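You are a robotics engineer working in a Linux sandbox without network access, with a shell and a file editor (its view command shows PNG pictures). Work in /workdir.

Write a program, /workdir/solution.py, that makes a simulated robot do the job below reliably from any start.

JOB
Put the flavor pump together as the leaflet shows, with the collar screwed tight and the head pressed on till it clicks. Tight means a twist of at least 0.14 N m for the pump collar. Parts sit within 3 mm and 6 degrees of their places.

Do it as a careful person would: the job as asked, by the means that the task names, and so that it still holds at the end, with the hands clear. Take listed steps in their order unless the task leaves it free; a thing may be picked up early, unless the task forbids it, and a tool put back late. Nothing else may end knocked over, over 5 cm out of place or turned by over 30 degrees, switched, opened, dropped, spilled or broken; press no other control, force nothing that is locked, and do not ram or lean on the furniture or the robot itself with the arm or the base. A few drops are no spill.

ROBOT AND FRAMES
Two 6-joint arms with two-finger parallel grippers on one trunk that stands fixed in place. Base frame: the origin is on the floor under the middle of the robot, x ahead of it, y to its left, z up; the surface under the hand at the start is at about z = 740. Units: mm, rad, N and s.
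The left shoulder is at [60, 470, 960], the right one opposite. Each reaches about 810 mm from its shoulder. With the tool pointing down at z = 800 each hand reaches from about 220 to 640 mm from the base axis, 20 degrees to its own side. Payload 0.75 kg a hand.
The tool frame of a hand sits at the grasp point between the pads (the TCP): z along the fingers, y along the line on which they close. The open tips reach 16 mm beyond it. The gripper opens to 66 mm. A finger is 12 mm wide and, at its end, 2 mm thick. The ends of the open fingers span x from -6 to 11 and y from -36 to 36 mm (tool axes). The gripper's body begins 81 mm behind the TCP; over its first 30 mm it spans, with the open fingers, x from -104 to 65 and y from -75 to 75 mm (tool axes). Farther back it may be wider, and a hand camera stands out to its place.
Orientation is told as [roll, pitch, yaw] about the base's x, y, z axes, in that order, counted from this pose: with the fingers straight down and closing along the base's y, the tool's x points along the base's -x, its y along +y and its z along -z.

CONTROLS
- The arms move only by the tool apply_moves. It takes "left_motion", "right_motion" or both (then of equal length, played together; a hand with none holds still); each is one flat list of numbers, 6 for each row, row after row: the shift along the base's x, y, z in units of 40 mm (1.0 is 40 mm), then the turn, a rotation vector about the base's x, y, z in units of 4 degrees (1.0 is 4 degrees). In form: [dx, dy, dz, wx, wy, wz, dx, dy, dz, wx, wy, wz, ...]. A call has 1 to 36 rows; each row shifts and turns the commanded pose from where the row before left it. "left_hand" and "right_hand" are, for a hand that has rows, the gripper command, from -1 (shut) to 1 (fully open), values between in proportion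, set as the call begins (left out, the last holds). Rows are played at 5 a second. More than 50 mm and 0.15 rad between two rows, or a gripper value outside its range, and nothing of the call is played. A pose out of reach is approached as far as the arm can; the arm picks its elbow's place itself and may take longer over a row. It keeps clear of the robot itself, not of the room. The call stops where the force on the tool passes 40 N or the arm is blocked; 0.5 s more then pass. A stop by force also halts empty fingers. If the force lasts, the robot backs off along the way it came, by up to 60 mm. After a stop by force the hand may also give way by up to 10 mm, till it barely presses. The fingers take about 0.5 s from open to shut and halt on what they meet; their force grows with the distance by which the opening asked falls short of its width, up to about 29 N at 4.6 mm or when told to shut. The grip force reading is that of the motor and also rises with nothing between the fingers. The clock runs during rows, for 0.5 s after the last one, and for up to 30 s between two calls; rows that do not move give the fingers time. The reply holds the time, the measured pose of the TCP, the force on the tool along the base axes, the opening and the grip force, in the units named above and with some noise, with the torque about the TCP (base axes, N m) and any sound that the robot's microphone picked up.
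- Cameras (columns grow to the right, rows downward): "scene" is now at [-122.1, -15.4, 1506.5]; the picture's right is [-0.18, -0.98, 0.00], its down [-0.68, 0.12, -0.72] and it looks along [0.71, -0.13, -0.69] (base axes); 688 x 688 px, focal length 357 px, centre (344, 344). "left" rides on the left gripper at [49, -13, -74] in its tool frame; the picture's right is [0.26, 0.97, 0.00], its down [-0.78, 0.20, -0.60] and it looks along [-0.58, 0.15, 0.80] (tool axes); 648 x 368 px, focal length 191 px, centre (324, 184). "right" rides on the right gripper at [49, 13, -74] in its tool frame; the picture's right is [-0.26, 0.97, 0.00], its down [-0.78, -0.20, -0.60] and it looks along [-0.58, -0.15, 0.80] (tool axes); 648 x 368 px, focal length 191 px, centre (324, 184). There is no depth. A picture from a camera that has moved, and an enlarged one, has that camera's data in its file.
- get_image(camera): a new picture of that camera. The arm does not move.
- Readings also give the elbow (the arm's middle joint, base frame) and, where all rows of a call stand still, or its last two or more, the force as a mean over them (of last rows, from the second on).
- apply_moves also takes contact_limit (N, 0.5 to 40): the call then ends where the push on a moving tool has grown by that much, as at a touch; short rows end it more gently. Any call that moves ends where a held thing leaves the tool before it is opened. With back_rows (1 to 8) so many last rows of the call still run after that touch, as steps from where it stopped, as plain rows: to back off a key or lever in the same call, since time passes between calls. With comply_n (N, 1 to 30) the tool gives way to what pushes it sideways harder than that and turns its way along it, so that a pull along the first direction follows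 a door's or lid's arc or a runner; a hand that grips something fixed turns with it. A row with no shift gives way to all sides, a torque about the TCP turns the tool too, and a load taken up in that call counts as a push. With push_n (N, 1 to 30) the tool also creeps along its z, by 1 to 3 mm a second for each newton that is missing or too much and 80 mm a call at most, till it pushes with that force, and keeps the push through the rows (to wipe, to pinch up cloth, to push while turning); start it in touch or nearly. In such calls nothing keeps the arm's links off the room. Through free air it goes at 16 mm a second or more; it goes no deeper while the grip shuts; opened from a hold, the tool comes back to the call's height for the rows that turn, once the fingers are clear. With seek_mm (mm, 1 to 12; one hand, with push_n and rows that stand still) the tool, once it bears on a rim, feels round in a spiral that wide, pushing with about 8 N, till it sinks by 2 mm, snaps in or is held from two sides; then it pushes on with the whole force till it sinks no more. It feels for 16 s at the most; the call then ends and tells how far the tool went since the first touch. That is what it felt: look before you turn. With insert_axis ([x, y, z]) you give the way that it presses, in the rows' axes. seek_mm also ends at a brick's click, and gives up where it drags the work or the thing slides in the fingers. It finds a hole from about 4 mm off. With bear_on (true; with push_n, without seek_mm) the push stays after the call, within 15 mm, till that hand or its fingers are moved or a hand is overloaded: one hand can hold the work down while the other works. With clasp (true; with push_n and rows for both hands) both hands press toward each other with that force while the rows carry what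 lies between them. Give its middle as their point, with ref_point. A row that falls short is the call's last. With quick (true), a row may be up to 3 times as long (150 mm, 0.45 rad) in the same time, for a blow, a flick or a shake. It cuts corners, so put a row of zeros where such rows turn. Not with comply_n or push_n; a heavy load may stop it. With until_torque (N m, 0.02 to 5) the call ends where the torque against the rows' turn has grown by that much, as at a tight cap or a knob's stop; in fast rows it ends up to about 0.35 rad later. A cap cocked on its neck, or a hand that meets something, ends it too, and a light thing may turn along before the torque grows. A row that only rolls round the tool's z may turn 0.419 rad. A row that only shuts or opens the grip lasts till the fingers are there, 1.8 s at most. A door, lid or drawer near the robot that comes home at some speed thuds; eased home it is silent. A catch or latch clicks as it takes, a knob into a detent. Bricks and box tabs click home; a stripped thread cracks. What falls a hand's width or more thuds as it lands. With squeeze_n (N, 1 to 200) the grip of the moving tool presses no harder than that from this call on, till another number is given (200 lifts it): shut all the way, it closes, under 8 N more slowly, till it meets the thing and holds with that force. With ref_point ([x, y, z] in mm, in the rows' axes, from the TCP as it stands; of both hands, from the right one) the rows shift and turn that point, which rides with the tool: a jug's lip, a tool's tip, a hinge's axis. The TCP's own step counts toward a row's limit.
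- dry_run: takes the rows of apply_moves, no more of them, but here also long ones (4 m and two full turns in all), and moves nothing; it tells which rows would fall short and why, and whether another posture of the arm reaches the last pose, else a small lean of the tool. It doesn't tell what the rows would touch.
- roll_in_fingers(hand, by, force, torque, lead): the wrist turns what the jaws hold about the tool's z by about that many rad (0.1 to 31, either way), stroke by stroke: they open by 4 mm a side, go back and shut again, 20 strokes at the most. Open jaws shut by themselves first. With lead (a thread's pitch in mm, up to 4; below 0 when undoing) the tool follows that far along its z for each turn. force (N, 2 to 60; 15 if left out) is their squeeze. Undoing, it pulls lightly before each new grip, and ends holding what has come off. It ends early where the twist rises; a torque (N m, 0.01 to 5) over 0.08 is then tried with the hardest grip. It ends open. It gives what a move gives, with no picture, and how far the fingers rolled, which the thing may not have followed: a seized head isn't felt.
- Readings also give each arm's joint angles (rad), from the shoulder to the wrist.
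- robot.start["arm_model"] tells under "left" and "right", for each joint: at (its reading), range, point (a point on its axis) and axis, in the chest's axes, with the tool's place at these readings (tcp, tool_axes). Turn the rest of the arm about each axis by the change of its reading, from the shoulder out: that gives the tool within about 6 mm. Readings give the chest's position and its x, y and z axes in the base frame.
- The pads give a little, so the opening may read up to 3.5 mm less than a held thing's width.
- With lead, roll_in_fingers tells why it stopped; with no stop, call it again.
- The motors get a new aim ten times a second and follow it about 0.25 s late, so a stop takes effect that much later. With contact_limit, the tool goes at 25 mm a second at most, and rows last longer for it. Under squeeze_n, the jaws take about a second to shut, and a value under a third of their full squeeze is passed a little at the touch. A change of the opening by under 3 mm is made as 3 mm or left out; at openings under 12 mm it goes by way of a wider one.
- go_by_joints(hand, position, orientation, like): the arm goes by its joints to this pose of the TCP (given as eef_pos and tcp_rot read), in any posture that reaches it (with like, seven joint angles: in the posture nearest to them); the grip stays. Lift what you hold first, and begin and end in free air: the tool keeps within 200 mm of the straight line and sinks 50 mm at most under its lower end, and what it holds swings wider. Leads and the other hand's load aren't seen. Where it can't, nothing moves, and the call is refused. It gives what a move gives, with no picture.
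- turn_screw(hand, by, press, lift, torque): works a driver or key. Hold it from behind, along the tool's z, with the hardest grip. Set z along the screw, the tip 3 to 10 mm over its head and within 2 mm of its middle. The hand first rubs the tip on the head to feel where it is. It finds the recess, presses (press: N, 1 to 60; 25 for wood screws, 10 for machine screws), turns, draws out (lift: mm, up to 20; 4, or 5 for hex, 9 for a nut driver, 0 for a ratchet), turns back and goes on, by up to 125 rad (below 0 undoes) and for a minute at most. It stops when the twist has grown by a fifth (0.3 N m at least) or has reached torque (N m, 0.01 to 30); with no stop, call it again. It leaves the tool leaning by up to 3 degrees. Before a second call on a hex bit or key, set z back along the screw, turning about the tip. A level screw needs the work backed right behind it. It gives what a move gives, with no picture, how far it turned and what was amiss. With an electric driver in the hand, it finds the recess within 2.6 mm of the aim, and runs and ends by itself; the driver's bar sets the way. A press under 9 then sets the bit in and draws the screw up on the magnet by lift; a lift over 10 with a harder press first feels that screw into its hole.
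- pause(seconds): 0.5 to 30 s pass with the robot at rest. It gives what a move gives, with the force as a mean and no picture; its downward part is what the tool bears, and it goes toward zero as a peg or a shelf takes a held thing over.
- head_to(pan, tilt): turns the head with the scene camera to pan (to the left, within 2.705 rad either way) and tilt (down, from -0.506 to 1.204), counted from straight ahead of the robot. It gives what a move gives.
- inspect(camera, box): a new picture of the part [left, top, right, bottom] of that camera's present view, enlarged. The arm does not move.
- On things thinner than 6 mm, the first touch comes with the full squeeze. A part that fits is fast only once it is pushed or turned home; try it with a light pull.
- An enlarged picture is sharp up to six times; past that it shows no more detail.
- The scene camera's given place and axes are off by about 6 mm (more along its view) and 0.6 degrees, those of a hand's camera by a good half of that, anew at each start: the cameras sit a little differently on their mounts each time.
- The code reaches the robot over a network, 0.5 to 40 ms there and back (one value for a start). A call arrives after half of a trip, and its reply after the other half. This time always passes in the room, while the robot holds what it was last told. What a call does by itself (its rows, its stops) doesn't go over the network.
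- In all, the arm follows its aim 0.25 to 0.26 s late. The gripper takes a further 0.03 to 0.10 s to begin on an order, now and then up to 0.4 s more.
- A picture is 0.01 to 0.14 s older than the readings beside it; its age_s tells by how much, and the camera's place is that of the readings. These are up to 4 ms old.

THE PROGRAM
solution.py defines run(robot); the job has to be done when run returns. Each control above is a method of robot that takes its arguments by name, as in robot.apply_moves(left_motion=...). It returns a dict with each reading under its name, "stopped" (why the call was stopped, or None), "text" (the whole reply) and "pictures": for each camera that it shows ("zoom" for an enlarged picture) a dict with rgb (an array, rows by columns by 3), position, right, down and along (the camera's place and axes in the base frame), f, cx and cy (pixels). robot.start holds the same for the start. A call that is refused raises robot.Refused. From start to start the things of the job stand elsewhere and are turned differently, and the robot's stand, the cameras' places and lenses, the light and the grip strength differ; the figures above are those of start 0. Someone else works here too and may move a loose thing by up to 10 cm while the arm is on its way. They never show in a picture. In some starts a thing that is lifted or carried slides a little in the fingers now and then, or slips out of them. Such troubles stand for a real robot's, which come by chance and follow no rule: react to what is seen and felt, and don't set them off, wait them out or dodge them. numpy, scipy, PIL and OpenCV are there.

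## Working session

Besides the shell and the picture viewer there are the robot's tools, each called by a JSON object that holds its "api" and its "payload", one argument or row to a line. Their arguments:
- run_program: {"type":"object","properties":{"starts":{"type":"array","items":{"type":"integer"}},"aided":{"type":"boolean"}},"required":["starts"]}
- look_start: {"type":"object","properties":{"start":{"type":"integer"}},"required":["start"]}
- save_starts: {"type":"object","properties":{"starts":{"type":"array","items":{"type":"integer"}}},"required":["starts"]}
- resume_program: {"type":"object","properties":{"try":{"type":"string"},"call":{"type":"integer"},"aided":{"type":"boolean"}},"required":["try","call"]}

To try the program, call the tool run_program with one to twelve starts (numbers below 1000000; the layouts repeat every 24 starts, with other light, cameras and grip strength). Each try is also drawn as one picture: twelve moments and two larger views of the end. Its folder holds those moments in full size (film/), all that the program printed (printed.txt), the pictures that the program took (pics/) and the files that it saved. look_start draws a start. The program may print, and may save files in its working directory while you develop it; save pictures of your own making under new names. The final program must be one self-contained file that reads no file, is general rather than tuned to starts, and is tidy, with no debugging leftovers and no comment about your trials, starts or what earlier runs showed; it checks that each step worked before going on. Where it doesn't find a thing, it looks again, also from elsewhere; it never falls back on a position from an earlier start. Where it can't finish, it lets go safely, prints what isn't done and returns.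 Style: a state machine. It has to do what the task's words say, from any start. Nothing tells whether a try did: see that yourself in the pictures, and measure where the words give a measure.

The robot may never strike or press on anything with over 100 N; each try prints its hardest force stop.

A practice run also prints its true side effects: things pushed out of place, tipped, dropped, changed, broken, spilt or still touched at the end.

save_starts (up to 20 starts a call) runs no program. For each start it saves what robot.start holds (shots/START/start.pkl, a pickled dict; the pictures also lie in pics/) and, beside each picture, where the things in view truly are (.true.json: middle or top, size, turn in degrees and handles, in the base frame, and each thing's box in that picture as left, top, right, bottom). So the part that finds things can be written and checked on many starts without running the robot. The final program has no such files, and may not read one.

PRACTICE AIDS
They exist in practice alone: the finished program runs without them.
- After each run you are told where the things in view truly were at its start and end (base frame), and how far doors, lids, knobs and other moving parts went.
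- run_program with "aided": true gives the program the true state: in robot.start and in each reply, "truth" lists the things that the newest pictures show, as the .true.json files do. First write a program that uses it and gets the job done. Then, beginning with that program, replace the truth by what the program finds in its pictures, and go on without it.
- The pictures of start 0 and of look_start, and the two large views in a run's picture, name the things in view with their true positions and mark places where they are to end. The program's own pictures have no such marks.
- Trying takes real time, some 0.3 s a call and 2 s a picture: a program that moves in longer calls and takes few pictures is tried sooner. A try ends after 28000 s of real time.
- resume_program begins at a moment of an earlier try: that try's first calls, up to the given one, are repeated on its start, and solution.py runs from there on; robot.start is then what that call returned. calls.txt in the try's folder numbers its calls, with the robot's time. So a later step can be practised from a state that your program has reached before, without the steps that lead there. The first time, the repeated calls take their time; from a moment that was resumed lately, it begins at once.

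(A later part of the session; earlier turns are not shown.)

```bash
cd /workdir/dev; cat arm.py; cat world.py
```

```text
TOOL_SHIFT = pose([0.9, 0.4, -2.2])
FRICTION = np.array([1.6, 0, 4.0, 0, 1.0, 0]) * 1e-3
SAG = {1: -0.009, -1: -0.038}
SLACK = np.array([0.3, 0.3, 1.5, 0.015, 0.015, 0.015])


def jacobian(point, points, lines):
    return np.vstack([np.cross(lines, point - points).T, lines.T])


class Setback(Exception):
    """Something didn't come off."""


class Link:
    """The robot, with its newest readings."""

    def __init__(self, robot):
        self.robot, self.readings = robot, dict(robot.start)

    def __call__(self, control, **arguments):
        reply = getattr(self.robot, control)(**arguments)
        self.readings.update(reply)
        return reply


class Arm:
    """One arm. Poses are true poses: the readings corrected by the joints' offsets."""

    def __init__(self, link, side):
        self.link, self.side = link, side
        self.kin = Kinematics(link.readings["arm_model"][side], np.round(link.readings["chest position"]))
        self.offsets = np.zeros(6)
        self.lag = np.array([0, 0, -0.005, 0, -0.002, 0])
        self.sag = dict(SAG)
        self.anchor()

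    def reading(self, name):
        return self.link.readings[f"{self.side}_{name}"]

    def read_pose(self):
        axes = Rotation.from_euler("xyz", self.reading("tcp_rot")).as_matrix() @ TOOL_DOWN
        return pose(self.reading("eef_pos"), axes)

    def joints(self):
        """Joint readings, sharpened by the finer reading of the tool's place."""
        q = np.delete(self.reading("joint angles"), 2)
        tool, points, lines = self.kin.chain(q)
        weights = np.repeat([1 / 150, 1.0], 3)
        slopes = jacobian(tool[:3, 3], points, lines) * weights[:, None]
        miss = between(tool, self.read_pose()) * weights
        return q + np.linalg.solve(slopes.T @ slopes + 0.02 * np.eye(6), slopes.T @ miss)

    def tool(self, q=None):
        return self.kin.forward((self.joints() if q is None else q) + self.offsets) @ TOOL_SHIFT

    def solve(self, tool):
        q = self.kin.inverse(tool @ inv(TOOL_SHIFT))
        return None if q is None else q - self.offsets

    def anchor(self):
        """Gives the robot an aim that holds the arm where it is, so that its aim is known from here on."""
        self.way = np.zeros(6)
        self.aim = self.lead(self.joints(), self.way)
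        tool = self.kin.forward(self.aim)
        try:
            self.link("go_by_joints", hand=self.side, position=tool[:3, 3].tolist(), like=self.reading("joint angles"),
                      orientation=Rotation.from_matrix(tool[:3, :3] @ TOOL_DOWN).as_euler("xyz").tolist())
        except self.link.robot.Refused:
            self.aim = self.joints()

    def lever(self, q):
        """How far the wrist is out from the shoulder, in units of its usual reach."""
        return np.hypot(*(self.kin.chain(q)[1][3] - self.kin.shoulder)[:2]) / 550

    def lead(self, q, way):
        """The aim that holds the joints at q when they have come the given way."""
        aim = q + self.lag + way * FRICTION
        aim[1] = q[1] + np.interp(way[1], [-1, 1], [self.sag[-1], self.sag[1]]) * self.lever(q)
        return aim

    def learn(self, before):
        """Takes the joints' lag behind their aim from a move through free air."""
        q = self.joints()
        self.lag = np.clip(self.lag + 0.4 * (self.aim - q - self.way * FRICTION - self.lag), -0.018, 0.012)
        if abs(self.way[1]) == 1:
            way = int(self.way[1])
            sag = (self.aim[1] - q[1]) / self.lever(q)
            if (q[1] - before[1]) * way > 0.003 or (sag - self.sag[way]) * way > 0:
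                self.sag[way] = np.clip((sag + self.sag[way]) / 2, SAG[way] - 0.012, SAG[way] + 0.012)

    def push(self):
        """The upward force on the tool, as the shoulder feels it."""
        tool, points, lines = self.kin.chain(self.joints())
        slope = jacobian(tool[:3, 3], points, lines)[:, 1]
        return slope @ np.append(self.reading("wrist_force"), 1000 * np.array(self.reading("torque"))) / slope[2]

    def play(self, aims, **options):
        """Sends joint aims as rows; False where the robot stopped short."""
        steps = [self.aim]
        for aim in aims:
            way = between(self.kin.forward(steps[-1]), self.kin.forward(aim))
            count = int(max(np.linalg.norm(way[:3]) / 42, np.linalg.norm(way[3:]) / 0.13)) + 1
            steps += list(np.linspace(steps[-1], aim, count + 1)[1:])
        for first in range(0, len(steps) - 1, 36):
            batch = steps[first:first + 37]
            poses = [self.kin.forward(q) for q in batch]
            rows = np.array([between(a, b) for a, b in zip(poses, poses[1:])]) / np.repeat([40, np.radians(4)], 3)
            reply = self.link("apply_moves", **{f"{self.side}_motion": rows.ravel().tolist()}, **options)
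            if reply["stopped"] or "out of reach" in reply["text"]:
                SAY("  stop", self.side, reply["stopped"], "reach" if "out of reach" in reply["text"] else "", self.tool()[:3, 3], self.gap())
                self.anchor()
                return False
            self.aim = batch[-1]
        return True

    def follow(self, path, speed=1.0, **options):
        """Runs through joint postures in even rows, leading each joint by its sag and its friction."""
        aims, last = [self.aim], self.joints()
        for q in path:
            self.way = np.clip(self.way + (q - last) / 0.003, -1, 1)
            aims += [self.lead(last + 0.1 * (q - last), self.way), self.lead(q, self.way)]
            last = q
        aims = np.array(aims)
        places = np.array([self.kin.forward(q)[:3, 3] for q in aims])
        turns = np.abs(np.diff(aims, axis=0))
        lengths = np.maximum.reduce([np.linalg.norm(np.diff(places, axis=0), axis=1) / 25,
                                     turns.max(1) / 0.07, turns.sum(1) / 0.14, np.full(len(turns), 1e-6)])
        marks = np.append(0, np.cumsum(lengths)) / speed
        times = np.linspace(0, marks[-1], int(marks[-1]) + 2)[1:]
        rows = np.column_stack([np.interp(times, marks, column) for column in aims.T])
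        return self.play([*rows, rows[-1]], **options)

    def line(self, start, goal):
        """Postures along a straight line, or None where it leaves the reach."""
        way = between(start, goal)
        count = int(max(np.linalg.norm(way[:3]) / 10, np.linalg.norm(way[3:]) / 0.05)) + 1
        path = [self.solve(pose(start[:3, 3] + t * way[:3], turn(t * way[3:]) @ start[:3, :3]))
                for t in np.linspace(0, 1, count + 1)[1:]]
        return None if any(q is None for q in path) else path

    def slide(self, goal, **options):
        path = self.line(self.tool(), goal)
        if path is None or not self.follow(path, 0.4, **options):
            raise Setback(f"the {self.side} arm was stopped")

    def park(self):
        """Eases the shoulder to the middle of its friction, where it doesn't creep."""
        if self.way[1]:
            self.way[1] = 0
            aim = self.aim.copy()
            aim[1] = self.lead(self.joints(), self.way)[1]
            self.play([aim, aim])

    def miss(self, goal, point):
        return between(self.tool() @ pose(point), goal @ pose(point))

    def joint_step(self, move, point, resting=()):
        """The turns that give a point of the tool a small move, without the resting joints."""
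        q = self.joints()
        slopes = jacobian(apply(self.tool(q), point), *self.kin.chain(q + self.offsets)[1:]) / SLACK[:, None]
        slopes[:, list(resting)] = 0
        return np.linalg.solve(slopes.T @ slopes + np.eye(6) / 0.03 ** 2, slopes.T @ (move / SLACK))

    def jog(self, move, point, resting=()):
        step = self.joint_step(move, point, resting)
        way = np.where(np.abs(step) > 2e-4, np.sign(step), self.way * (np.arange(6) != 1))
        aim = self.aim + step + (way - self.way) * FRICTION
        if way[1] != self.way[1]:
            aim[1] = self.lead(self.joints() + step, way * 0.85)[1]
        self.way = way
        return self.play([aim, aim])

    def settle(self, goal, point=(0, 0, 0), level=0.5, height=1.2, rounds=14):
        """Brings a point of the tool to where it is in the pose goal, in free air."""
        for _ in range(rounds):
            miss, before = self.miss(goal, point), self.joints()
            off, turned = np.hypot(*miss[:2]), np.abs(miss[3:]).max()
            TRACE.append([0, *miss[:3], self.push(), self.way[1], 1e3 * (self.aim - before)[1], 1e3 * self.sag[1], 1e3 * self.sag[-1], self.lever(before)])
            if self.push() > 7:
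                raise Setback(f"the {self.side} hand has met something")
            if off < level and abs(miss[2]) < height and turned < 0.015:
                break
            resting = [0] * int(off < 1.5 and turned < 0.02) + [1] * int(abs(miss[2]) < height)
            gain = 0.55 if off < 1.5 else 0.85
            if not self.jog(miss * [gain, gain, 0.85, 0.4, 0.4, 0.4], point, resting):
                raise Setback(f"the {self.side} arm was stopped")
            self.learn(before)

    def sink(self, goal, point=(0, 0, 0), steer=0.0, force=4.2):
        """Lowers a point of the tool to where it is in goal, or till it presses with force.

        It is steered closely for the first steer mm and loosely after that. Returns the height that is left.
        """
        top = -self.miss(goal, point)[2]
        for _ in range(int(max(top, 0) / 2) + 15):
            miss = self.miss(goal, point)
            TRACE.append([1, *miss[:3], self.push(), self.way[1], 1e3 * (self.aim - self.joints())[1], *self.reading("wrist_force")])
            if miss[2] > -0.7 or self.push() > force:
                break
            closely = top + miss[2] < steer
            gain = 0.5 if closely else 0.4 * max(1 - 1.5 / max(np.hypot(*miss[:2]), 0.1), 0)
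            drop = min(2.0 if closely else 3.0, max(-miss[2], 1.5))
            if not self.jog(np.array([*miss[:2] * gain, -drop, 0, 0, 0]), point):
                raise Setback(f"the {self.side} arm was stopped")
        return -self.miss(goal, point)[2]

    def bear_down(self, goal, point, force):
        """Presses straight down towards goal, with up to force; True once something has clicked."""
        for _ in range(45):
            miss = self.miss(goal, point)
            TRACE.append([2, *miss[:3], self.push(), *np.degrees(miss[3:]), self.gap()])
            if miss[2] > 0 or self.push() > force:
                break
            aim = self.aim + self.joint_step(np.array([*miss[:2] * 0.6, -3.0, *miss[3:] * 0.4]), point)
            went_on = self.play([aim, aim])
            if any(sound in self.link.readings["text"] for sound in ("snap", "click")):
                return True
            if not went_on:
                break
        return False

    def relax(self):
        """Takes the load off all joints."""
        self.way = np.zeros(6)
        aim = self.lead(self.joints(), self.way)
        self.play([*np.linspace(self.aim, aim, 6)[1:], aim])

    def gap(self):
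        return self.reading("finger_gap")

    def grip(self, gap, **options):
        self.park()
        self.play([self.aim] * 5, **{f"{self.side}_hand": float(np.clip(gap / 33 - 1, -1, 1))}, **options)
        return self.gap()
def lattice(corners, step):
    """Points through the hull of some corners, about step apart."""
    corners = np.array(corners, float)
    t = np.linspace(0, 1, 40)[:, None, None, None]
    points = (corners[:, None] * t + corners[None] * (1 - t)).reshape(-1, 3)
    return np.vstack([corners, points[np.unique(np.round(points / step), axis=0, return_index=True)[1]]])


def box(xs, ys, zs):
    return np.array(list(product(xs, ys, zs)), float)


HAND_BOXES = [box((30, 68), (-32, 32), (-62, -105)), box((-35, 35), (-75, 75), (-81, -111)),
              box((-104, 38), (-40, 40), (-105, -200))]
HAND_POINTS = np.vstack([lattice(b, 22) for b in HAND_BOXES])
FINGER_POINTS = np.vstack([lattice(Fingers.HULLS[0], 7), lattice(Fingers.HULLS[1], 14)])
HAND = Shape([Loft([(10, -81), (10, 17)], core=(18, 52)), Loft([(20, -230), (20, -62)], core=(66, 55), at=(-18, 0, 0))])
SPARE_TURN = np.array([0.12, 0.04, 0.12, 0.12, 0.12, 0.12])
DETOURS = ((0, 0), (40, 0), (0, 40), (40, 40), (90, 30), (30, 90), (90, 90), (160, 60), (60, 160), (170, 170),
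           (260, 260))


def hand_points(gap):
    return np.vstack([*Fingers(gap).spread(FINGER_POINTS), HAND_POINTS])


def at_rest(shape, axes):
    """The pose in which a shape that is turned like axes touches the ground, with its middle over the origin."""
    return pose([*-(axes @ shape.middle)[:2], -(shape.skin @ axes[2]).min()], axes)


def stands(place):
    return bool(place[2, 2] > 0.97)


class Thing:
    """A thing of the job. Its pose is in the room or, while it is held, in its holder's tool frame; None if unknown.

    symmetry: the turn after which it is the same again, 0 if it is round. likeness: the least share of its
    outline that shows in a picture. base: the thing that it sits on, None for the table. home: where it last
    rested before it was lost. seen: the tones of the scene's views while it was there.
    """

    def __init__(self, name, shape, tint, grips=(), symmetry=0.0, likeness=0.5, reversible=False):
        self.name, self.shape, self.tint, self.grips = name, shape, tint, grips
        self.symmetry, self.likeness, self.reversible = symmetry, likeness, reversible
        self.pose = self.base = self.holder = self.grip = self.home = None
        self.pivot, self.seen = np.eye(4), []

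    def place(self):
        return self.pose if self.holder is None else self.holder.tool() @ self.pose

    def skin(self):
        return apply(self.place(), self.shape.skin)

    def middle(self):
        return apply(self.place(), self.shape.middle)

    def lose(self):
        """Forgets where a part is. The stand and the block keep their poses, which their riders go by."""
        if self.grips and self.pose is not None:
            self.home = self.home if self.holder else self.pose
            self.pose = self.base = self.holder = None

    def period(self, place):
        """The turn about the plumb line after which it is the same again, at a pose."""
        return self.symmetry if abs(place[2, 2]) > 0.99 else 2 * np.pi

    def attitudes(self, rest, step):
        """The pose rest in all its turns about the plumb line."""
        return [spun(yaw) @ rest for yaw in np.arange(0, max(self.period(rest) - 1e-6, 1e-6), step)]

    def tumbles(self):
        """Poses on the ground in all attitudes, about 15 degrees apart. A reversible thing has its top up or near."""
        step = np.pi / 12
        turns = [about(2, heading) @ about(1, lean) @ about(2, roll)
                 for lean in np.arange(1 if self.shape is BALL else 13) * step
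                 for heading in np.linspace(0, 2 * np.pi, max(round(24 * np.sin(lean)), 1), endpoint=False)
                 for roll in np.arange(0, max(self.symmetry - 1e-6, 1e-6), step)]
        return [at_rest(self.shape, axes) for axes in turns if not self.reversible or axes[:, 2] @ [-0.2, 0, 1] > -0.01]


class Grip:
    """The fingers close on width at height on a part's axis, which crosses the pads at depth along them.

    A low grip is taken with the fingertips on the surface that the part rests on. steepest: the hand's greatest
    lean there, in degrees. use: whether the grip serves a part that stands, one that has fallen over, or both.
    risk: what it costs to lift a part with it that doesn't stand. grace: how much nearer to things the fingertips
    may come than the rest of the hand.
    """

    def __init__(self, height, width, depth, low=False, squeeze=200, steepest=70, use=("standing", "fallen"), risk=0):
        self.height, self.width, self.point = height, width, np.array([2.0, 0, depth])
        self.low, self.squeeze, self.steepest, self.use, self.risk = low, squeeze, steepest, use, risk
        self.opening, self.grace = min(width + 14, 66), 12 if low else 7 if "standing" in use else 2

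    def tool(self, spin, tilt):
        return pose(UP * self.height, tool_axes(spin, tilt)) @ pose(-self.point)


def clearance(points, obstacles, floor=TABLE):
    """Each point's distance from the table, the leaflet behind the work, the robot's trunk and the obstacles."""
    x, _, z = points.T
    room = np.minimum.reduce([z - floor, 720 + 0.25 * (z - TABLE) - x, np.maximum(x - 172, z - 842), x - 70])
    for shape, place in obstacles:
        near = np.linalg.norm(points - apply(place, shape.middle), axis=1) < shape.radius + 40
        if near.any():
            room[near] = np.minimum(room[near], shape.distance(apply(inv(place), points[near])))
    return np.minimum(room, 40)


def buried(points, obstacles):
    """Whether some of the points lie well inside the table or the obstacles."""
    return (points[:, 2].min() < TABLE - 6
            or any(shape.holds(apply(inv(place), points), 5).any() for shape, place in obstacles))


def strain(arm, q):
    """How badly a posture suits fine work; infinite where the arm can't take it."""
    kin = arm.kin
    lowest, highest = kin.limits[:, 0] + SPARE_TURN, kin.limits[:, 1] - SPARE_TURN
    if q is None or q[2] < 0.62 or q[4] < 0.25 or (q < lowest).any() or (q > highest).any():
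        return np.inf
    stretch = (1 / np.sin(min(q[2] - kin.crook, np.pi / 2)) - 1) / 0.25
    bend = max(0.55 - q[4], 0) / 0.15
    return stretch ** 2 + bend ** 2 + (q[3] / 1.3) ** 4 + (q[5] / 2.0) ** 4


def route(arm, goal, points, obstacles, margin=18.0):
    """Joint postures to goal that keep the hand's points clear: straight if it can be, else over the top."""
    start = arm.joints()

    def room(q):
        return clearance(apply(arm.tool(q), points), obstacles).min()

    def raised(q, height):
        up = arm.solve(shifted(arm.tool(q), UP * min(height, 60)))
        up, left = (q, height) if up is None or up[2] < 0.6 or up[4] < 0.22 else (up, max(height - 60, 0))
        return [up, up - [0, left / 600, 0, 0, 0, 0]]

    def spaced(corners):
        for a, b in zip(corners, corners[1:]):
            count = int(np.abs(b - a).max() / 0.04) + 1
            yield from (a + (b - a) * (k + 1) / count for k in range(count))

    ends = [(arm.tool(q)[:3, 3], room(q)) for q in (start, goal)]
    best, most = None, -np.inf
    for first, last in DETOURS:
        path = list(spaced([start, *raised(start, first), *raised(goal, last)[::-1], goal]))
        spare = np.inf
        for q in path:
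            place = arm.tool(q)[:3, 3]
            need = min(margin, *(have - 2 + 0.25 * np.hypot(*(place - end)[:2]) for end, have in ends))
            spare = min(spare, room(q) - need)
            if spare < min(most, 0):
                break
        if spare >= 0:
            return path
        if spare > most:
            best, most = path, spare
    return best if most > -margin / 2 else None


SPINS = np.radians(np.arange(-180, 180, 10))
TILTS = np.radians(np.arange(-175, 181, 5))
FORWARD = (TILTS > np.radians(7)) & (TILTS < np.radians(72))
RELAY = 5
SIGHT_LINE = np.linspace(RIGHT_MOUNT[:3, 3] * [1, 0, 1], [12, 0, -12], 9)


def lean_of(tool):
    return np.degrees(np.arccos(np.clip(-tool[2, 2], -1, 1)))


def hold_cost(arm, grip, tool, obstacles, rise=50):
    """How badly it suits an arm to come down to the pose tool with its fingers a little open."""
    cost = strain(arm, arm.solve(tool)) if lean_of(tool) < 80 else np.inf
    if cost < 30:
        cost = max(cost, strain(arm, arm.solve(shifted(tool, UP * rise))))
    if cost < 30:
        points = hand_points(grip.opening)
        grace = grip.grace * np.clip((points[:, 2] + 30) / 40, 0, 1)
        room = min((clearance(apply(shifted(tool, UP * up), points), obstacles) + grace).min() for up in (0, 20, 40))
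        if room > 5:
            line = apply(tool, SIGHT_LINE)
            sight = clearance(np.vstack([line, line + UP * 20]), obstacles, floor=0).min()
            return cost + (max(16 - room, 0) / 4) ** 2 + (np.clip(12 - sight, 0, 12) / 4) ** 2
    return np.inf


def hold_costs(arm, part, place, grip, obstacles, tilts, steepest, rise):
    """The cost of holding a part at place, by tilt and spin of the hand in the part's frame."""
    costs = np.full((len(TILTS), len(SPINS)), np.inf)
    for i, j in product(np.flatnonzero(tilts), range(len(SPINS))):
        local = grip.tool(SPINS[j], TILTS[i])
        tool = place @ local
        if lean_of(tool) < steepest + 1 and abs(tool[2, 1]) < 0.15:
            cost = hold_cost(arm, grip, tool, obstacles, rise)
            if np.isfinite(cost) and part.shape.distance(apply(local, hand_points(grip.opening))).min() > 1.5:
                costs[i, j] = cost + 1.6 * (lean_of(tool) / steepest) ** 2
    return costs


def free_spots(part, obstacles, fallen):
    """Poses on the table, near both arms, in which a part can be stood or, if fallen is set, also laid."""
    axes = part.place()[:3, :3]
    laid = at_rest(part.shape, about(1, np.pi / 2) @ about(2, np.arctan2(axes[2, 1], -axes[2, 0])))
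    standing = part.attitudes(np.eye(4), np.pi / 2) * (part.shape is not BARREL)
    lying = part.attitudes(laid, np.pi / 6) * fallen
    spots = [shifted(attitude, [x, y, TABLE]) for attitude, x, y in
             [*product(standing, (340, 400, 460), range(-180, 181, 60)),
              *product(lying, (330, 400), range(-240, 241, 120))]]
    return [spot for spot in spots if clearance(apply(spot, part.shape.skin), obstacles, floor=0).min() > 20]


class Plan:
    """One way to carry a part to goal: the tool's pose in the part's frame as it takes it and as it leaves it."""

    def __init__(self, cost, part, arm, grip, take, leave, goal):
        self.cost, self.part, self.arm, self.grip = cost, part, arm, grip
        self.take, self.leave, self.goal = take, leave, goal


class Planner:
    """Finds a way to carry a part to a goal, by way of spots on the table where one grip won't do.

    A hold is an arm, a grip, a tilt and a spin. Holds that are the same to the part are of one kind.
    failed: the arm and the tool's pose of each take that didn't come off.
    """

    def __init__(self, arms, part, obstacles, failed):
        self.arms, self.part, self.obstacles, self.failed = arms, part, obstacles, failed
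        self.fallen = not stands(part.pose)
        arm, grip, tilt, spin = np.indices((len(arms), len(part.grips), len(TILTS), len(SPINS)))
        keys = arm, grip, tilt * (part.shape is not BALL), spin % max(round(part.symmetry / (SPINS[1] - SPINS[0])), 1)
        self.kinds = np.ravel_multi_index(keys, [key.max() + 1 for key in keys])

    def holds(self, place, rise=50, last=False):
        """The cost of each hold at place. The last place, and all places of a part that stands, take a forward tilt."""
        tilts = FORWARD | (self.fallen and not last)
        costs = np.full(self.kinds.shape, np.inf)
        for (a, arm), (g, grip) in product(enumerate(self.arms), enumerate(self.part.grips)):
            if ("fallen" if self.fallen else "standing") in grip.use or stands(place) and self.fallen:
                steepest = 70 if last else grip.steepest
                costs[a, g] = hold_costs(arm, self.part, place, grip, self.obstacles, tilts, steepest, rise)
                costs[a, g] += g / 2 + grip.risk * (not stands(place))
        return costs

    def takes(self):
        """The cost of each hold where the part is, raised for those like the failed ones."""
        costs = self.holds(self.part.pose)
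        for (a, g, i, j), (arm, tool) in product(np.argwhere(np.isfinite(costs)), self.failed):
            hold = self.part.pose @ self.part.grips[g].tool(SPINS[j], TILTS[i])
            if arm is self.arms[a] and alike(tool, hold, 25, 0.22):
                costs[a, g, i, j] += 6
        return costs

    def by_kind(self, costs):
        least = np.full(self.kinds.max() + 1, np.inf)
        np.minimum.at(least, self.kinds, costs)
        return least

    def leg(self, takes, leaves, goal):
        total = self.by_kind(takes) + self.by_kind(leaves)
        take, leave = (np.unravel_index(np.where(self.kinds == total.argmin(), costs, np.inf).argmin(), costs.shape)
                       for costs in (takes, leaves))
        grip = self.part.grips[take[1]]
        tools = [grip.tool(SPINS[spin], TILTS[tilt]) for _, _, tilt, spin in (take, leave)]
        return Plan(total.min(), self.part, self.arms[take[0]], grip, *tools, goal)

    def away_from(self, point):
        """The way to a spot that is well away from a point; None if there is none."""
        takes = self.takes()
        plans = [self.leg(takes, self.holds(spot), spot) for spot in free_spots(self.part, self.obstacles, self.fallen)
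                 if np.linalg.norm((spot[:3, 3] - point)[:2]) > 130]
        return min((plan for plan in plans if np.isfinite(plan.cost)), key=lambda plan: plan.cost, default=None)

    def first_leg(self, goal, rise):
        """The way to goal or, where that is awkward, to a spot from which it goes on better; None if there is none."""
        takes, leaves = self.takes(), self.holds(goal, rise, last=True)
        best = self.leg(takes, leaves, goal)
        spots = free_spots(self.part, self.obstacles, self.fallen) if best.cost > 14 else []
        if spots:
            holds = [self.holds(spot) for spot in spots]
            kinds = np.array([self.by_kind(costs) for costs in holds])
            legs = np.array([(kinds + row).min(1) for row in kinds])
            onward = (kinds + self.by_kind(leaves)).min(1)
            for _ in range(2):
                onward = np.minimum(onward, np.maximum(legs, onward).min(1) + RELAY)
            totals = np.maximum((kinds + self.by_kind(takes)).min(1), onward) + RELAY + 0.01 * onward
            if totals.min() < best.cost:
                best = self.leg(takes, holds[totals.argmin()], spots[totals.argmin()])
        return best if np.isfinite(best.cost) else None


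def plan_swing(arms, part, grip, obstacles):
    """The arm, the tilt and the range of spins with which a part is best turned where it sits."""
    options = []
    for arm in arms:
        costs = hold_costs(arm, part, part.pose, grip, obstacles, FORWARD, 70, 10)
        for t, first, count in product(np.flatnonzero(FORWARD), range(len(SPINS)), (3, 4, 5, 6)):
            worst = costs[t].take(range(first, first + count + 1), mode="wrap").max()
            options.append((worst + TILTS[t] + 20 / count, arm, TILTS[t], SPINS[first] + np.radians([10 * count, 0])))
    cost, *swing = min(options, key=lambda option: option[0])
    SAY("  swing", swing[0].side, cost, np.degrees(swing[1]), np.degrees(swing[2]))
    if not np.isfinite(cost):
        raise Setback(f"no hand can turn the {part.name}")
    return swing
```

```bash
cd /workdir/dev; cat shapes.py; cat scan.py; cat build.py; cat t_plan.py; cat xslip2.py; ls ../runs | tail -30
```

```text
TABLE = 740.0

STAND = Shape([Loft([(12, 0), (12, 30)], rims=[1], core=(43, 73), sides=False)],
              [Loft([(4, 8), (4, 30)], rims=[1], core=(25.5, 25.5), at=(0, 42.5, 0), sides=False),
               Loft([(21.5, 20), (21.5, 30)], rims=[1], at=(0, -34.7, 0), sides=False)])
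BLOCK = Shape([Loft([(6, 0), (6, 34)], rims=[0, 1], core=(89, 24))])
JAR = Shape([Loft([(6, 0), (6, 81), (5, 84)], rims=[0, 2], core=(22, 22)), Loft([(17.3, 84), (17.3, 105)], rims=[1])],
            [Loft([(14.2, 80), (14.2, 105)], rims=[1], sides=False)], True,
            [Loft([(2.1, 8), (2.1, 76)], core=(22, 22)), Loft([(14.2, 86), (14.2, 105)], rims=[1]),
             Loft([(17.3, 104), (17.3, 105)], rims=[1], sides=False)])
BARREL = Shape([Loft([(4, 0), (4, 29), (12.5, 37.3), (12.5, 110)], rims=[2, 3]),
                Loft([(17.5, 94), (17.5, 97)], rims=[0, 1])],
               [Loft([(9.3, 40), (9.3, 109), (10.4, 110)], rims=[1], sides=False)])
BALL = Shape([Sphere(6.0)])
SPRING = Shape([Loft([(8.8, 0), (8.8, 37.6)], rims=[0, 1])], clear=True)
PLUNGER = Shape([Loft([(9, 0), (9, 13)], rims=[0, 1]), Loft([(5, 13), (5, 73), (4, 74)], rims=[2])])
COLLAR = Shape([Loft([(22.4, 0), (22.4, 34)], rims=[0, 1])],
               [Loft([(5.55, 0), (5.55, 33), (6.6, 34)], rims=[1, 2], sides=False),
                Loft([(19, 0), (19, 31)], rims=[0], sides=False)])
RING = Shape([Loft([(11, 0), (11, 14)], rims=[0, 1])],
             [Loft([(5.4, 0), (5.4, 13), (6.45, 14)], rims=[1, 2], sides=False)])
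CUP = Shape([Loft([(19.5, 0), (23.5, 51.3)], rims=[0, 1])], [Loft([(18.5, 1), (22.4, 51.3)], rims=[1], sides=False)])
HEAD = Shape([Loft([(13.7, 0), (13.7, 14), (14.6, 14.1), (17, 25.8), (14, 28)], rims=[0, 3, 4]),
              Loft([(3.55, 17), (3.55, 66)], at=(0, 0, 20.5), axes=about(0, np.pi / 2 + 0.03)),
              Loft([(3.55, 0), (3.55, 9)], rims=[0], at=(0, -77, 0))])

# Colours against the table's, as mean and spread of log brightness, red less green and green less blue.
GREY = ((-0.2, -0.12, -0.23), (0.25, 0.04, 0.05))
BROWN = ((-0.8, 0.13, -0.03), (0.25, 0.07, 0.08))
CLEAR = ((-0.2, -0.07, -0.09), (0.2, 0.035, 0.045))
WHITE = ((-0.08, -0.09, -0.17), (0.25, 0.05, 0.06))
STEEL = ((-0.33, -0.07, -0.17), (0.45, 0.08, 0.14))
BLACK = ((-1.0, -0.11, -0.24), (0.25, 0.06, 0.09))
RED = ((-0.66, 0.73, -0.14), (0.3, 0.2, 0.1))
SPOT_STEP = 3.0


def spots_in(xs, ys):
    x, y = np.meshgrid(np.arange(*xs, SPOT_STEP), np.arange(*ys, SPOT_STEP))
    return np.dstack([x, y, np.full(x.shape, TABLE)])


def best_spot(spots, scores):
    return scores.max(), spots.reshape(-1, 3)[scores.argmax()]


def gather(picture, spots, images, points):
    """For each spot on the table, the mean of what the images hold where the points lie from that spot."""
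    view = inv(picture.pose)
    lens = np.array([[picture.f, 0, picture.centre[0]], [0, picture.f, picture.centre[1]], [0, 0, 1]])
    return np.mean([cv2.warpPerspective(image, lens @ np.column_stack([view[:3, :2] * SPOT_STEP, seen]),
                                        spots.shape[1::-1], flags=cv2.WARP_INVERSE_MAP)
                    for image, seen in zip(images, apply(view, points + spots[0, 0]))], axis=0, dtype=np.float32)


def match(picture, edges, shape, attitude, spots, spacing):
    """For each spot, how well the outline of a shape that rests there lies on a picture's edges."""
    points, _, normals = picture.contour(shape, inv(picture.pose) @ shifted(attitude, spots.mean((0, 1))), spacing)
    if len(points) < 8:
        return np.zeros(spots.shape[:2])
    every = len(points) // 70 + 1
    images = [edges[k] for k in directions(normals[::every])]
    return gather(picture, spots, images, apply(attitude, points[::every])) / 255


class Ray:
    """The line that rises from a point along a way."""

    def __init__(self, point, way=UP):
        self.point, self.slope = point, way / way[2]

    def at(self, height):
        """Its point at a height over the table."""
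        return self.point + self.slope * (TABLE + height - self.point[2])


class Overview:
    """A picture of the table, made ready to be searched for things. xs, ys: the part that it is to cover."""

    def __init__(self, picture, xs, ys, piece=1000):
        self.picture, self.view, self.spots = picture, inv(picture.pose), spots_in(xs, ys)
        self.pieces = [((x, min(x + piece, xs[1])), (y, min(y + piece, ys[1])))
                       for x in np.arange(*xs, piece) for y in np.arange(*ys, piece)]
        self.open = 1 - picture.blocked
        self.edges = [m * self.open for m in picture.edge_maps(2.0)]
        tones, shown = (gather(picture, self.spots, [image], np.zeros((1, 3))) for image in (picture.tone, self.open))
        self.table = np.median(tones[shown > 0], axis=0) if shown.any() else 0

    def colour(self, thing):
        mean, spread = np.float32(thing.tint)
        return self.open / (1 + (((self.picture.tone - self.table - mean) / spread) ** 2).sum(2) / 3)

    def search(self, thing, attitudes, obstacles=(), pieces=None):
        """For each piece, the free spot and the attitude that suit the thing's outline and colour best."""
        colours = [self.colour(thing) ** 2] * len(thing.shape.inside)
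        for piece in pieces or self.pieces:
            spots, best = spots_in(*piece), (0.0, None)
            free = np.ones(spots.shape[:2])
            for shape, place in obstacles:
                free *= shape.distance(apply(inv(place), spots + UP * 8)) > 3
            for attitude in attitudes:
                scores = free * match(self.picture, self.edges, thing.shape, attitude, spots, 6)
                scores *= np.sqrt(gather(self.picture, spots, colours, apply(attitude, thing.shape.inside)))
                score, spot = best_spot(spots, scores)
                if score > best[0]:
                    best = score, shifted(attitude, spot)
            yield best

    def settle(self, thing, place):
        """The pose, slid and turned on the table till the outline fits best, and how well it fits."""
        def moved(x):
            return pose(place[:3, 3] + [x[0], x[1], 0], about(2, x[2]) @ place[:3, :3])

        x, _, shares = fit(lambda x: [(self.picture, thing.shape, self.view @ moved(x))], [4, 4, 0.08],
                           widths=(3, 2, 1.3, 1.0))
        return moved(x), np.nan_to_num(shares[0])

    def patches(self, thing, earlier, known):
        """Patches of a lost thing's colour and size, beside the known things and new since any earlier tones."""
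        picture, likely = self.picture, self.colour(thing)
        if earlier is not None:
            change = cv2.GaussianBlur(picture.tone - earlier, (0, 0), 1.0) * np.float32([1, 2.5, 2.5])
            likely *= np.clip(np.linalg.norm(change, axis=2) / 0.08 - 0.7, 0, 1)
        for other in known:
            cv2.fillConvexPoly(likely, picture.hull(apply(self.view, other.skin())), 0)
        scores = gather(picture, self.spots, [likely], UP[None] * 20)
        scores = cv2.GaussianBlur(scores, (0, 0), 0.45 * thing.shape.radius / SPOT_STEP)
        for _ in range(4):
            score, spot = best_spot(self.spots, scores)
            yield score, Ray(spot + UP * 20, picture.pose[:3, 3] - spot - UP * 20)
            scores *= np.linalg.norm(self.spots - spot, axis=2) > thing.shape.radius + 15


def pick_out(overviews, thing, attitudes, obstacles=(), pieces=None):
    """The best match of a thing in some overviews: its rating, which is over 1 for a true one, and its pose."""
    found = [(*best, view) for view in overviews for best in view.search(thing, attitudes, obstacles, pieces)]
    best = (0.0, None)
    for score, place, view in sorted(found, key=itemgetter(0), reverse=True)[:3]:
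        if score > 0.1:
            place, share = view.settle(thing, place)
            best = max(best, (np.sqrt(score * share) / (0.8 * thing.likeness), place), key=itemgetter(0))
    return best


def confirm(overviews, thing, place, reach=9):
    """The like, for a thing that is thought to be at about this pose."""
    x, y = place[:2, 3]
    piece = ((x - reach, x + reach + 1), (y - reach, y + reach + 1))
    return pick_out(overviews, thing, [shifted(place, [-x, -y, -TABLE])], pieces=[piece])


def suspects(overviews, earlier, thing, known):
    """The rays on which a lost thing may be, the likeliest first."""
    found = [patch for view, tones in zip_longest(overviews, earlier) for patch in view.patches(thing, tones, known)]
    rays = []
    for score, ray in sorted(found, key=itemgetter(0), reverse=True):
        if score > 0.11 and all(np.linalg.norm(ray.point - other.point) > 30 for other in rays):
            rays.append(ray)
    return rays[:4]


def sift(pictures, thing, ray, levels):
    """The poses near a ray, in any attitude and on any of the levels, whose outlines suit several pictures best."""
    maps, radius = [], thing.shape.radius
    for picture in pictures:
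        slack = 0.6 * max(radius / 16, 1.5) * picture.f / np.linalg.norm(picture.pose[:3, 3] - ray.point)
        disc = cv2.getStructuringElement(cv2.MORPH_ELLIPSE, (2 * int(slack) + 1,) * 2)
        maps.append([np.where(picture.blocked, np.uint8(64), cv2.GaussianBlur(cv2.dilate(m, disc), (0, 0), slack))
                     for m in picture.edge_maps(2.0)])
    found = []
    for rest, level in product(thing.tumbles(), levels):
        attitude = shifted(rest, UP * level)
        middle = ray.at(apply(attitude, thing.shape.middle)[2])
        spots = spots_in(*(middle[:2, None] + np.array([-1, 1]) * (25 + radius / 2)))
        scores = sum(match(picture, edges, thing.shape, attitude, spots, 14) for picture, edges in zip(pictures, maps))
        score, spot = best_spot(spots, scores)
        found.append((score, shifted(attitude, spot)))
    return [place for _, place in sorted(found, key=itemgetter(0), reverse=True)[:16]]
import sys,re
args=sys.argv[1:];final='--final' in args;args=[a for a in args if a!='--final']
parts='kin vis arm shapes eyes scan world cell job'.split()+args
TITLES=dict(kin='Poses and kinematics',vis='Outlines in pictures',arm='Moving an arm',shapes='The things\' shapes and colours',eyes='Cameras and calibration',scan='Searching the table',world='Things, grips and planning',cell='The robot at its table',job='The job')
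head=open('/workdir/dev/head.py').read()
out=head.rstrip('\n')+'\n\n\n'
for p in parts:
    s=open('/workdir/dev/'+p+'.py').read()
    s=re.sub(r'^(import numpy as np|import cv2|from scipy.spatial.transform import Rotation)\n','',s,flags=re.M)
    if final: s=re.sub(r'^ *(SAY\(|SHOW\(|TRACE\.|RATINGS\.|STROKES\.|ENTER\(|PEER\(|DEV\().*\n','',s,flags=re.M)
    if p in TITLES: out+='# '+('---- '+TITLES[p]+' ').ljust(118,'-')+'\n\n'+('\n' if re.match(r'\s*(def|class) ',s) else '')
    out+=s.strip('\n')+'\n\n\n'
open('/workdir/solution.py','w').write(out.rstrip('\n')+'\n')
exec(open('/workdir/dev/t_cal.py').read())
def jobat(run,n):
    s=pickle.load(open(f'/workdir/runs/{run}/ck/{n}.pkl','rb'));r=R();r.start={**pickle.load(open(f'/workdir/runs/{run}/start.pkl','rb')),**s['readings']}
    _a=Arm.anchor;Arm.anchor=lambda self:None;job=Job(r);Arm.anchor=_a;c=job.cell
    for a,d,m in zip(c.arms,s['arms'],s['mounts']): a.__dict__.update(d);c.cameras[a].mount=m
    at=lambda l,i:None if i is None else l[i]
    for t,(p,h,b,g) in zip(c.things,s['things']): t.pose,t.holder,t.base,t.grip=p,at(c.arms,h),at(c.things,b),at(t.grips,g)
    job.steps=job.steps[len(job.steps)-s['left']:];return job
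def pics_of(run,ns,c,L=None):
    L=L or loadlog(run);out=[]
    for n in ns:
        e=next(e for e in L['log'] if e.get('n')==n and 'frames' in e);p=topic(e)
        p.tools={a:[x for x in L['plays'] if x['n']<e['call'] and x['side']==a.side][-1]['tool'] for a in c.arms}
        p.arm=min(c.arms,key=lambda a:np.linalg.norm((p.tools[a]@c.cameras[a].mount-p.pose)[:3,3]));out.append(p)
    return out
CHANCE={'barrel':.4,'ball':.5,'spring':.5,'plunger':.4,'collar':.5,'dose ring':.6,'cup':.7,'head':.7};RNG=[None];MOST_SETBACKS=4
_travel=Cell.travel
def _slipping(self,arm,tool):
    part=self.load(arm)
    if RNG[0] is None: RNG[0]=np.random.default_rng(int(abs(self.link.robot.start['left_eef_pos'][0]+self.scene.pose[0,3])*100))
    if part and TAG[0]=='insert' and RNG[0].uniform()<CHANCE.pop(part.name,0):
        path=route(arm,arm.solve(tool),self.bulk(arm),self.obstacles()+[(HAND,self.other(arm).tool())]);f=RNG[0].uniform(0,.85);k=int(f*len(path))
        if k: arm.follow(path[:k])
        SAY('  drop',part.name,f,apply(part.place(),part.shape.middle),part.skin()[:,2].min()-TABLE)
        arm.grip(min(arm.gap()+12,66));arm.grip(0);raise Setback('dropped '+part.name)
    _travel(self,arm,tool)
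Cell.travel=_slipping
_giveup=Job.give_up
def _skipping(self):
    part=self.step.part;s=_giveup(self)
    if part.name in('ball','spring','dose ring','cup'):
        self.cell.things.remove(part);self.steps.pop(0);self.setbacks=0;return State.SURVEY
    return s
Job.give_up=_skipping
def print(*a):
    SAY('!!',*a)
    if 'dropped' in a[0] or 'Setback' not in a[0]: _print(a[0][:40])
032_start129
032_start130
032_start131
032_start132
032_start133
032_start35
032_start73
032_start78
033_start144
033_start145
033_start146
033_start147
033_start149
033_start152
033_start153
033_start154
033_start155
033_start156
034_start146
035_start145
036_start168
036_start169
036_start171
036_start172
036_start174
036_start175
036_start177
036_start178
036_start180
036_start181
```

```bash
cd /workdir/runs; tail -40 036_start175/say.txt | cut -c1-200; echo ------; grep -n -i -E "barrel|gripped|!!" 036_start172/say.txt | cut -c1-200 | head -50
```

```text
  gripped [ 0.14 -1.75 -0.55] 44.6
SET_DOWN cup call 1073 t 1711 cpu 148 MB 307
    84 cup [0.75] [ 0.2 -0.6 -0.  -1.5  0.3  0.1]
SURVEY cup call 1088 t 1735 cpu 149 MB 307
  made out 85 cup [338. 240. 760.] [334.19 239.45 762.44] [(174, 85, -87, 1)]
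   truth cup [332.0, 236.0, 761.0] [734.0, 789.0] 1.0 85 @ 1102
  made out 86 cup [334.19 239.45 762.44] [333.98 239.36 762.79] [(282, 85, -87, 1)]
   truth cup [332.0, 236.0, 761.0] [734.0, 789.0] 1.0 85 @ 1112
PICK cup call 1112 t 1797 cpu 164 MB 313
  plan cup left 2.01 45.93 40 
    87 cup [0.69] [ 1.2 -1.9 -0.8  0.2  0.  -0.1]
    88 cup [0.69 0.68] [-0.2 -0.1  0.2  0.1  0.  -0.1]
  gripped [-0.97  0.32 -1.28] 43.4
INSERT cup call 1141 t 1842 cpu 166 MB 313
    90 cup [0.65 0.6  0.71 0.62] [-2.2 -0.2  1.9  1.  -3.1  0.5] [-0.4 -0.2  0.6  0.3  0.3  0.1]
    92 cup [0.74 0.68 0.71 0.62] [ 0.1 -0.1  0.3  0.1  0.6 -0. ] [ 0.2 -0.1  0.6  0.1 -0.1 -0.2]
  sunk 13.97 [-2.49  2.12] 6.06 42.0
CHECK cup call 1172 t 1886 cpu 170 MB 313
    94 cup [0.71 0.6  0.62 0.69] [ 0.1 -0.3  0.7 -0.4  0.1 -0. ] [-0.1 -0.1 -0.4 -0.2  0.2  0. ]
  seated [ 0.2  -0.28  0.95] [-0.25 -0.14  0.  ]
   truth cup [462.0, -28.0, 786.0] [760.0, 812.0] 58.0 0 @ 1178
SURVEY head call 1178 t 1892 cpu 170 MB 313
PICK head call 1183 t 1907 cpu 171 MB 313
  plan head right 4.43 45.0 24 
    95 head [0.82] [-2.6  1.1  0.5 -0.1 -0.1 -0.2]
    96 head [0.81 0.78] [ 0.1  0.  -0.  -0.1 -0.1  0.1]
  gripped [-1.52 -0.66 -1.5 ] 31.6
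INSERT head call 1202 t 1935 cpu 172 MB 313
    98 head [0.85 0.68 0.78 0.7 ] [-0.5 -0.1  0.2 -0.1  0.1 -0.4] [ 0.7 -0.6 -1.  -0.1 -0.2  0. ]
    100 head [0.77 0.67 0.78 0.75] [-0.5  0.   0.2  0.  -0.   0.1] [ 0.5 -0.5  0.  -0.  -0.2 -0. ]
  sunk 4.14 [-1.52 -1.23] 4.27 31.4
PRESS head call 1225 t 1965 cpu 174 MB 313
   heard: snap call 1241
  pressed True [-0.85  0.68 14.11] 18.07
CHECK head call 1244 t 1985 cpu 174 MB 313
    102 head [0.72 0.71 0.7  0.76] [ 0.9 -1.2  1.4 -1.4  0.3  0.5] [ 0.1  0.1 -0.9  0.1  0.1  0. ]
  seated [ 0.12 -1.39  1.46] [-1.45  0.22  0.47]
   truth head [506.0, -31.0, 925.0] [909.0, 940.0] -93.0 2 @ 1249
FINISH  call 1249 t 1990 cpu 175 MB 313
!! The pump is put together.
------
7:!! Setback: the jar isn't where it was
18:  gripped [-0.16  0.52 -1.55] 34.9
27:SURVEY barrel call 127 t 262 cpu 68 MB 258
28:PICK barrel call 132 t 276 cpu 69 MB 258
29:  plan barrel right 6.04 45.0 105.5 
31:    12 barrel [0.64] [ 0.1  0.4  0.   0.1  0.1 -0. ]
32:    13 barrel [0.64 0.66] [ 0.6 -0.3  0.4  0.1  0.1 -0. ]
33:  gripped [0.6  0.8  0.26] 31.3
35:!! Setback: the right arm was stopped
36:RECOVER barrel call 169 t 321 cpu 70 MB 258
37:SURVEY barrel call 172 t 324 cpu 70 MB 258
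38:  made out 14 barrel [ 647. -152.  760.] [ 636.32 -160.55  753.06] [(112, 86, 2, 89)]
39:   truth barrel [635.0, -160.0, 754.0] [727.0, 780.0] 84.0 86 @ 186
40:  made out 15 barrel [ 636.32 -160.55  753.06] [ 636.02 -159.68  752.66] [(294, 86, 2, 89)]
41:   truth barrel [635.0, -160.0, 754.0] [727.0, 780.0] 84.0 86 @ 196
42:PICK barrel call 196 t 387 cpu 87 MB 263
43:  plan barrel right 11.59 43.44 105.5 [  1.     0.     0.   275.     0.   757.19]
44:    16 barrel [0.64] [-0.7 -0.2  2.1 -0.   0.2 -0. ]
45:    17 barrel [0.64 0.69] [-0.1  0.5  0.6 -0.   0.2 -0. ]
46:  gripped [ 1.11  0.1  -0.13] 31.3
48:!! Setback: the right arm was stopped
49:RECOVER barrel call 229 t 451 cpu 98 MB 263
50:SURVEY barrel call 232 t 454 cpu 98 MB 263
51:  made out 18 barrel [ 650. -200.  760.] [ 639.56 -200.14  753.2 ] [(102, 86, -18, 0)]
52:   truth barrel [639.0, -200.0, 754.0] [727.0, 780.0] -110.0 86 @ 247
53:  made out 19 barrel [ 639.56 -200.14  753.2 ] [ 640.26 -199.28  752.72] [(259, 86, -18, 87)]
54:   truth barrel [639.0, -200.0, 754.0] [727.0, 780.0] -110.0 86 @ 257
55:PICK barrel call 257 t 521 cpu 120 MB 267
59:  gripped [-2.19 -2.43  0.73] 20.6
60:SET_DOWN barrel call 288 t 587 cpu 141 MB 267
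62:SURVEY barrel call 300 t 603 cpu 141 MB 267
63:PICK barrel call 304 t 609 cpu 143 MB 267
64:!! Setback: no hand can take the barrel to its place
65:RECOVER barrel call 304 t 609 cpu 154 MB 267
66:SURVEY barrel call 307 t 625 cpu 154 MB 267
67:PICK barrel call 310 t 625 cpu 155 MB 267
68:!! Setback: no hand can take the barrel to its place
69:RECOVER barrel call 310 t 625 cpu 166 MB 267
70:SURVEY barrel call 313 t 640 cpu 166 MB 267
71:PICK barrel call 316 t 640 cpu 167 MB 267
72:!! Setback: no hand can take the barrel to its place
73:GIVE_UP barrel call 316 t 640 cpu 178 MB 267
74:!! Not done: barrel into the jar; ball into the barrel; spring into the barrel; plunger into the barrel; collar screwed on; dose ring onto the stem; cup into the round pocket; head pressed on
```

```bash
cd /workdir/dev; cat xdev.py; cat ed.py
```

```text
import pickle,time,os,traceback,resource
np.set_printoptions(precision=2,suppress=True,linewidth=160)
RUNNAME=[None];LOGGED={};LOG=[];TRACE=[];RATINGS=[];STROKES=[];PLAYS=[];NCALL=[0];NSHOW=[0];LINES=[];TRUTH={};JOB=[None];TAG=['']
def SAY(*a):
    LINES.append(' '.join(str(round(float(v),2) if isinstance(v,(float,np.floating)) else v) for v in a))
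    open('say.txt','a').write(LINES[-1]+'\n')
_print=print
def print(*a): SAY('!!',*a);_print(*a)
def keep(tag,pic,**kw):
    LOG.append(dict(tag=tag,png=cv2.imencode('.png',pic.rgb)[1],f=pic.f,centre=pic.centre,pose=pic.pose,blocked=np.packbits(pic.blocked),**kw))
def overlay(pic,items,text=''):
    im=(255*(pic.rgb/255.)**0.7).astype(np.uint8);im[pic.blocked>0]=im[pic.blocked>0]*0.8+np.array([0,0,40])
    for k,it in enumerate(items):
        for u in pic.outline(*it)[1]: cv2.circle(im,tuple(int(round(v*8)) for v in u),7,[(0,255,0),(255,0,255),(0,200,255)][k%3],-1,cv2.LINE_AA,3)
    if pic.size[1]<400: im=im[::-1,::-1].copy()
    cv2.putText(im,text,(4,18),0,0.6,(255,255,0),2,cv2.LINE_AA);return im
def put(im,tag):
    os.makedirs('v',exist_ok=True);cv2.imwrite('v/%03d_%s.jpg'%(NSHOW[0],tag.replace(' ','_')),im[...,::-1]);NSHOW[0]+=1
def SHOW(things,sights,shares,x):
    tag=TAG[0]+' '+things[0].name.split()[-1];pics=[]
    for s in sights:
        if s[0] not in pics: pics.append(s[0])
    for p in pics:
        if hasattr(p,'shown'): continue
        p.shown=1;idx=[i for i,s in enumerate(sights) if s[0] is p]
        keep(tag,p,n=NSHOW[0],frames=[sights[i][2] for i in idx],things=[t.name for t in things],call=NCALL[0])
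        put(overlay(p,[sights[i][1:] for i in idx],'%d %s %s'%(NSHOW[0],tag,shares[idx])),tag)
    SAY('   ',NSHOW[0]-1,things[0].name.split()[-1],shares,*np.round(x[:6*len(things)].reshape(-1,6)*[1,1,1,57.3,57.3,57.3],1))
_mo=Cell.make_out
def _quiet(*a):
    global SHOW
    s=SHOW;SHOW=lambda *a:None
    try: return _mo(*a)
    finally: SHOW=s
Cell.make_out=_quiet
def DEV(c,part,pics,ray,found):
    point=ray.point
    f=sorted(found[1:],key=lambda f:-f[0]);seen=[]
    for m,p in f:
        k=(int(m),int(np.degrees(np.arccos(min(p[2,2],1)))),int(np.degrees(np.arctan2(p[1,2],p[0,2]))),int(np.degrees(np.arctan2(p[2,1],-p[2,0]))%90))
        if not any(abs(k[1]-s[1])+abs(k[2]-s[2])*(k[1]>8)<10 for s in seen): seen.append(k)
    SAY('  made out',NSHOW[0],part.name,point,None if part.pose is None else apply(part.pose,part.shape.middle),seen[:4]);tell(part)
    for p in pics: keep('seek',p,name=part.name,point=point,slope=ray.slope,truth=dict(TRUTH),n=NSHOW[0],call=NCALL[0],poses={t.name:t.pose for t in c.things},home=part.home)
    put(np.hstack([overlay(p,[] if part.pose is None else [(part.shape,inv(p.pose)@part.pose)],'%d seek %s'%(NSHOW[0],part.name)) for p in pics]),'seek')
NAMES={'stand':'pump stand','drying block':'drying block','jar':'square pump jar','barrel':'pump barrel','ball':'valve ball','spring':'return spring','plunger':'pump plunger','collar':'pump collar','dose ring':'dose ring','cup':'dosing cup','head':'pump head'}
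_call=Link.__call__
def _logged(self,control,**kw):
    NCALL[0]+=1
    r=_call(self,control,**kw);self.text=r.get('text','')
    for l in self.text.split('\n'):
        if l.startswith('heard'): SAY('  ',l,'call',NCALL[0])
    if r.get('pictures'):
        for t in r.get('truth',[]): TRUTH[t['name']]=dict(t,call=NCALL[0])
    return r
Link.__call__=_logged
_play=Arm.play
def _played(self,aims,**kw):
    ok=_play(self,aims,**kw)
    PLAYS.append(dict(n=NCALL[0],side=self.side,rows=len(aims),aim=self.aim.copy(),q=self.joints(),tool=self.tool(),text=self.link.text,force=self.reading('wrist_force'),torque=self.reading('torque'),gap=self.gap(),t=self.link.readings['clock'],push=self.push(),kw=kw,trace=len(TRACE)))
    return ok
Arm.play=_played
_ov=Overview.__init__
def _kept(self,picture,*a):
    _ov(self,picture,*a);keep('overview',picture,args=a,call=NCALL[0],truth=dict(TRUTH));LOGGED[id(picture.tone)]=(RUNNAME[0],NCALL[0],len(LOG)-1)
Overview.__init__=_kept
def dump(): pickle.dump(dict(log=LOG,trace=TRACE,plays=PLAYS,ratings=RATINGS,strokes=STROKES),open('log.pkl','wb'))
def tell(*things):
    for t in things:
        u=TRUTH.get(NAMES[t.name])
        if u: SAY('   truth',t.name,u['centre'],u['foot_top_z'],u['yaw'],u['tilt'],'@',u['call'])
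def ENTER(job,state):
    c=job.cell;ix=lambda l,v:None if v is None else l.index(v)
    if TAG[0] in('check','screw') and JOB[0] is not None: tell(JOB[0])
    TAG[0]=state.name.lower();JOB[0]=job.step.part if job.steps else None
    SAY(state.name,JOB[0].name if JOB[0] else '','call',NCALL[0],'t',int(c.link.readings['clock']),'cpu',int(time.process_time()),'MB',resource.getrusage(0).ru_maxrss//1024)
    s=dict(n=NCALL[0],show=NSHOW[0],state=state.name,readings={k:v for k,v in c.link.readings.items() if k!='pictures'},arms=[{k:getattr(a,k) for k in('offsets','lag','sag','way','aim')} for a in c.arms],mounts=[c.cameras[a].mount for a in c.arms],
           things=[(t.pose,ix(c.arms,t.holder),ix(c.things,t.base),ix(list(t.grips),t.grip)) for t in c.things],homes=[(t.home,[LOGGED[id(v)] for v in t.seen]) for t in c.things],scene=c.scene.pose,left=len(job.steps),job={k:v for k,v in job.__dict__.items() if k not in('cell','steps','failed')})
    os.makedirs('ck',exist_ok=True);pickle.dump(s,open('ck/%d.pkl'%NCALL[0],'wb'))
def restore(robot,run,n,live=True):
    s=pickle.load(open(f'/workdir/runs/{run}/ck/{n}.pkl','rb'));first=pickle.load(open(f'/workdir/runs/{run}/start.pkl','rb'))
    robot.start={**first,**s['readings'],**{k:v for k,v in robot.start.items() if k!='pictures'}}
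    if live: pickle.dump(first,open('start.pkl','wb'))
    _a=Arm.anchor;Arm.anchor=lambda self:None;job=Job(robot);Arm.anchor=_a;c=job.cell;NCALL[0]=s['n'];NSHOW[0]=s['show']
    for a,d,m in zip(c.arms,s['arms'],s['mounts']):
        a.__dict__.update(d);c.cameras[a].mount=m
    at=lambda l,i:None if i is None else l[i]
    for t,(p,h,b,g) in zip(c.things,s['things']): t.pose,t.holder,t.base,t.grip=p,at(c.arms,h),at(c.things,b),at(t.grips,g)
    logs={};made={}
    def view(key):
        key=(key[0] or run,*key[1:])
        if key not in made:
            e=logs.setdefault(key[0],None) or logs.update({key[0]:pickle.load(open(f'/workdir/runs/{key[0]}/log.pkl','rb'))}) or logs[key[0]];e=e['log'][key[2]]
            v=made[key]=Picture(dict(rgb=cv2.imdecode(e['png'],1),f=e['f'],cx=e['centre'][0]+.5,cy=e['centre'][1]+.5,position=e['pose'][:3,3],right=e['pose'][:3,0],down=e['pose'][:3,1],along=e['pose'][:3,2])).tone;LOGGED[id(v)]=key
        return made[key]
    for t,(h,seen) in zip(c.things,s.get('homes',[])): t.home,t.seen=h,[view(k) for k in seen]
    c.scene.pose=s['scene'];job.steps=job.steps[len(job.steps)-s['left']:];job.__dict__.update(s['job'])
    return job,State[s['state']]
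RESUME=None
def run(robot):
    try:
        if RESUME: job,state=restore(robot,*RESUME)
        else:
            pickle.dump(dict(robot.start),open('start.pkl','wb'));job,state=Job(robot),State.CALIBRATE
        job.run(state)
    except Exception: SAY(traceback.format_exc());_print(traceback.format_exc()[-300:])
    finally: dump()
def sub(f,a,b,n=1):
    f='/workdir/dev/'+f;s=open(f).read();assert s.count(a)==n,(f,a,s.count(a));open(f,'w').write(s.replace(a,b))
def swap(f,first,until,new):
    """replace from the text first up to (not including) the text until"""
    f='/workdir/dev/'+f;s=open(f).read();assert s.count(first)==1,(f,first,s.count(first));i=s.index(first);j=len(s) if until is None else s.index(until,i+1);open(f,'w').write(s[:i]+new+s[j:])
```

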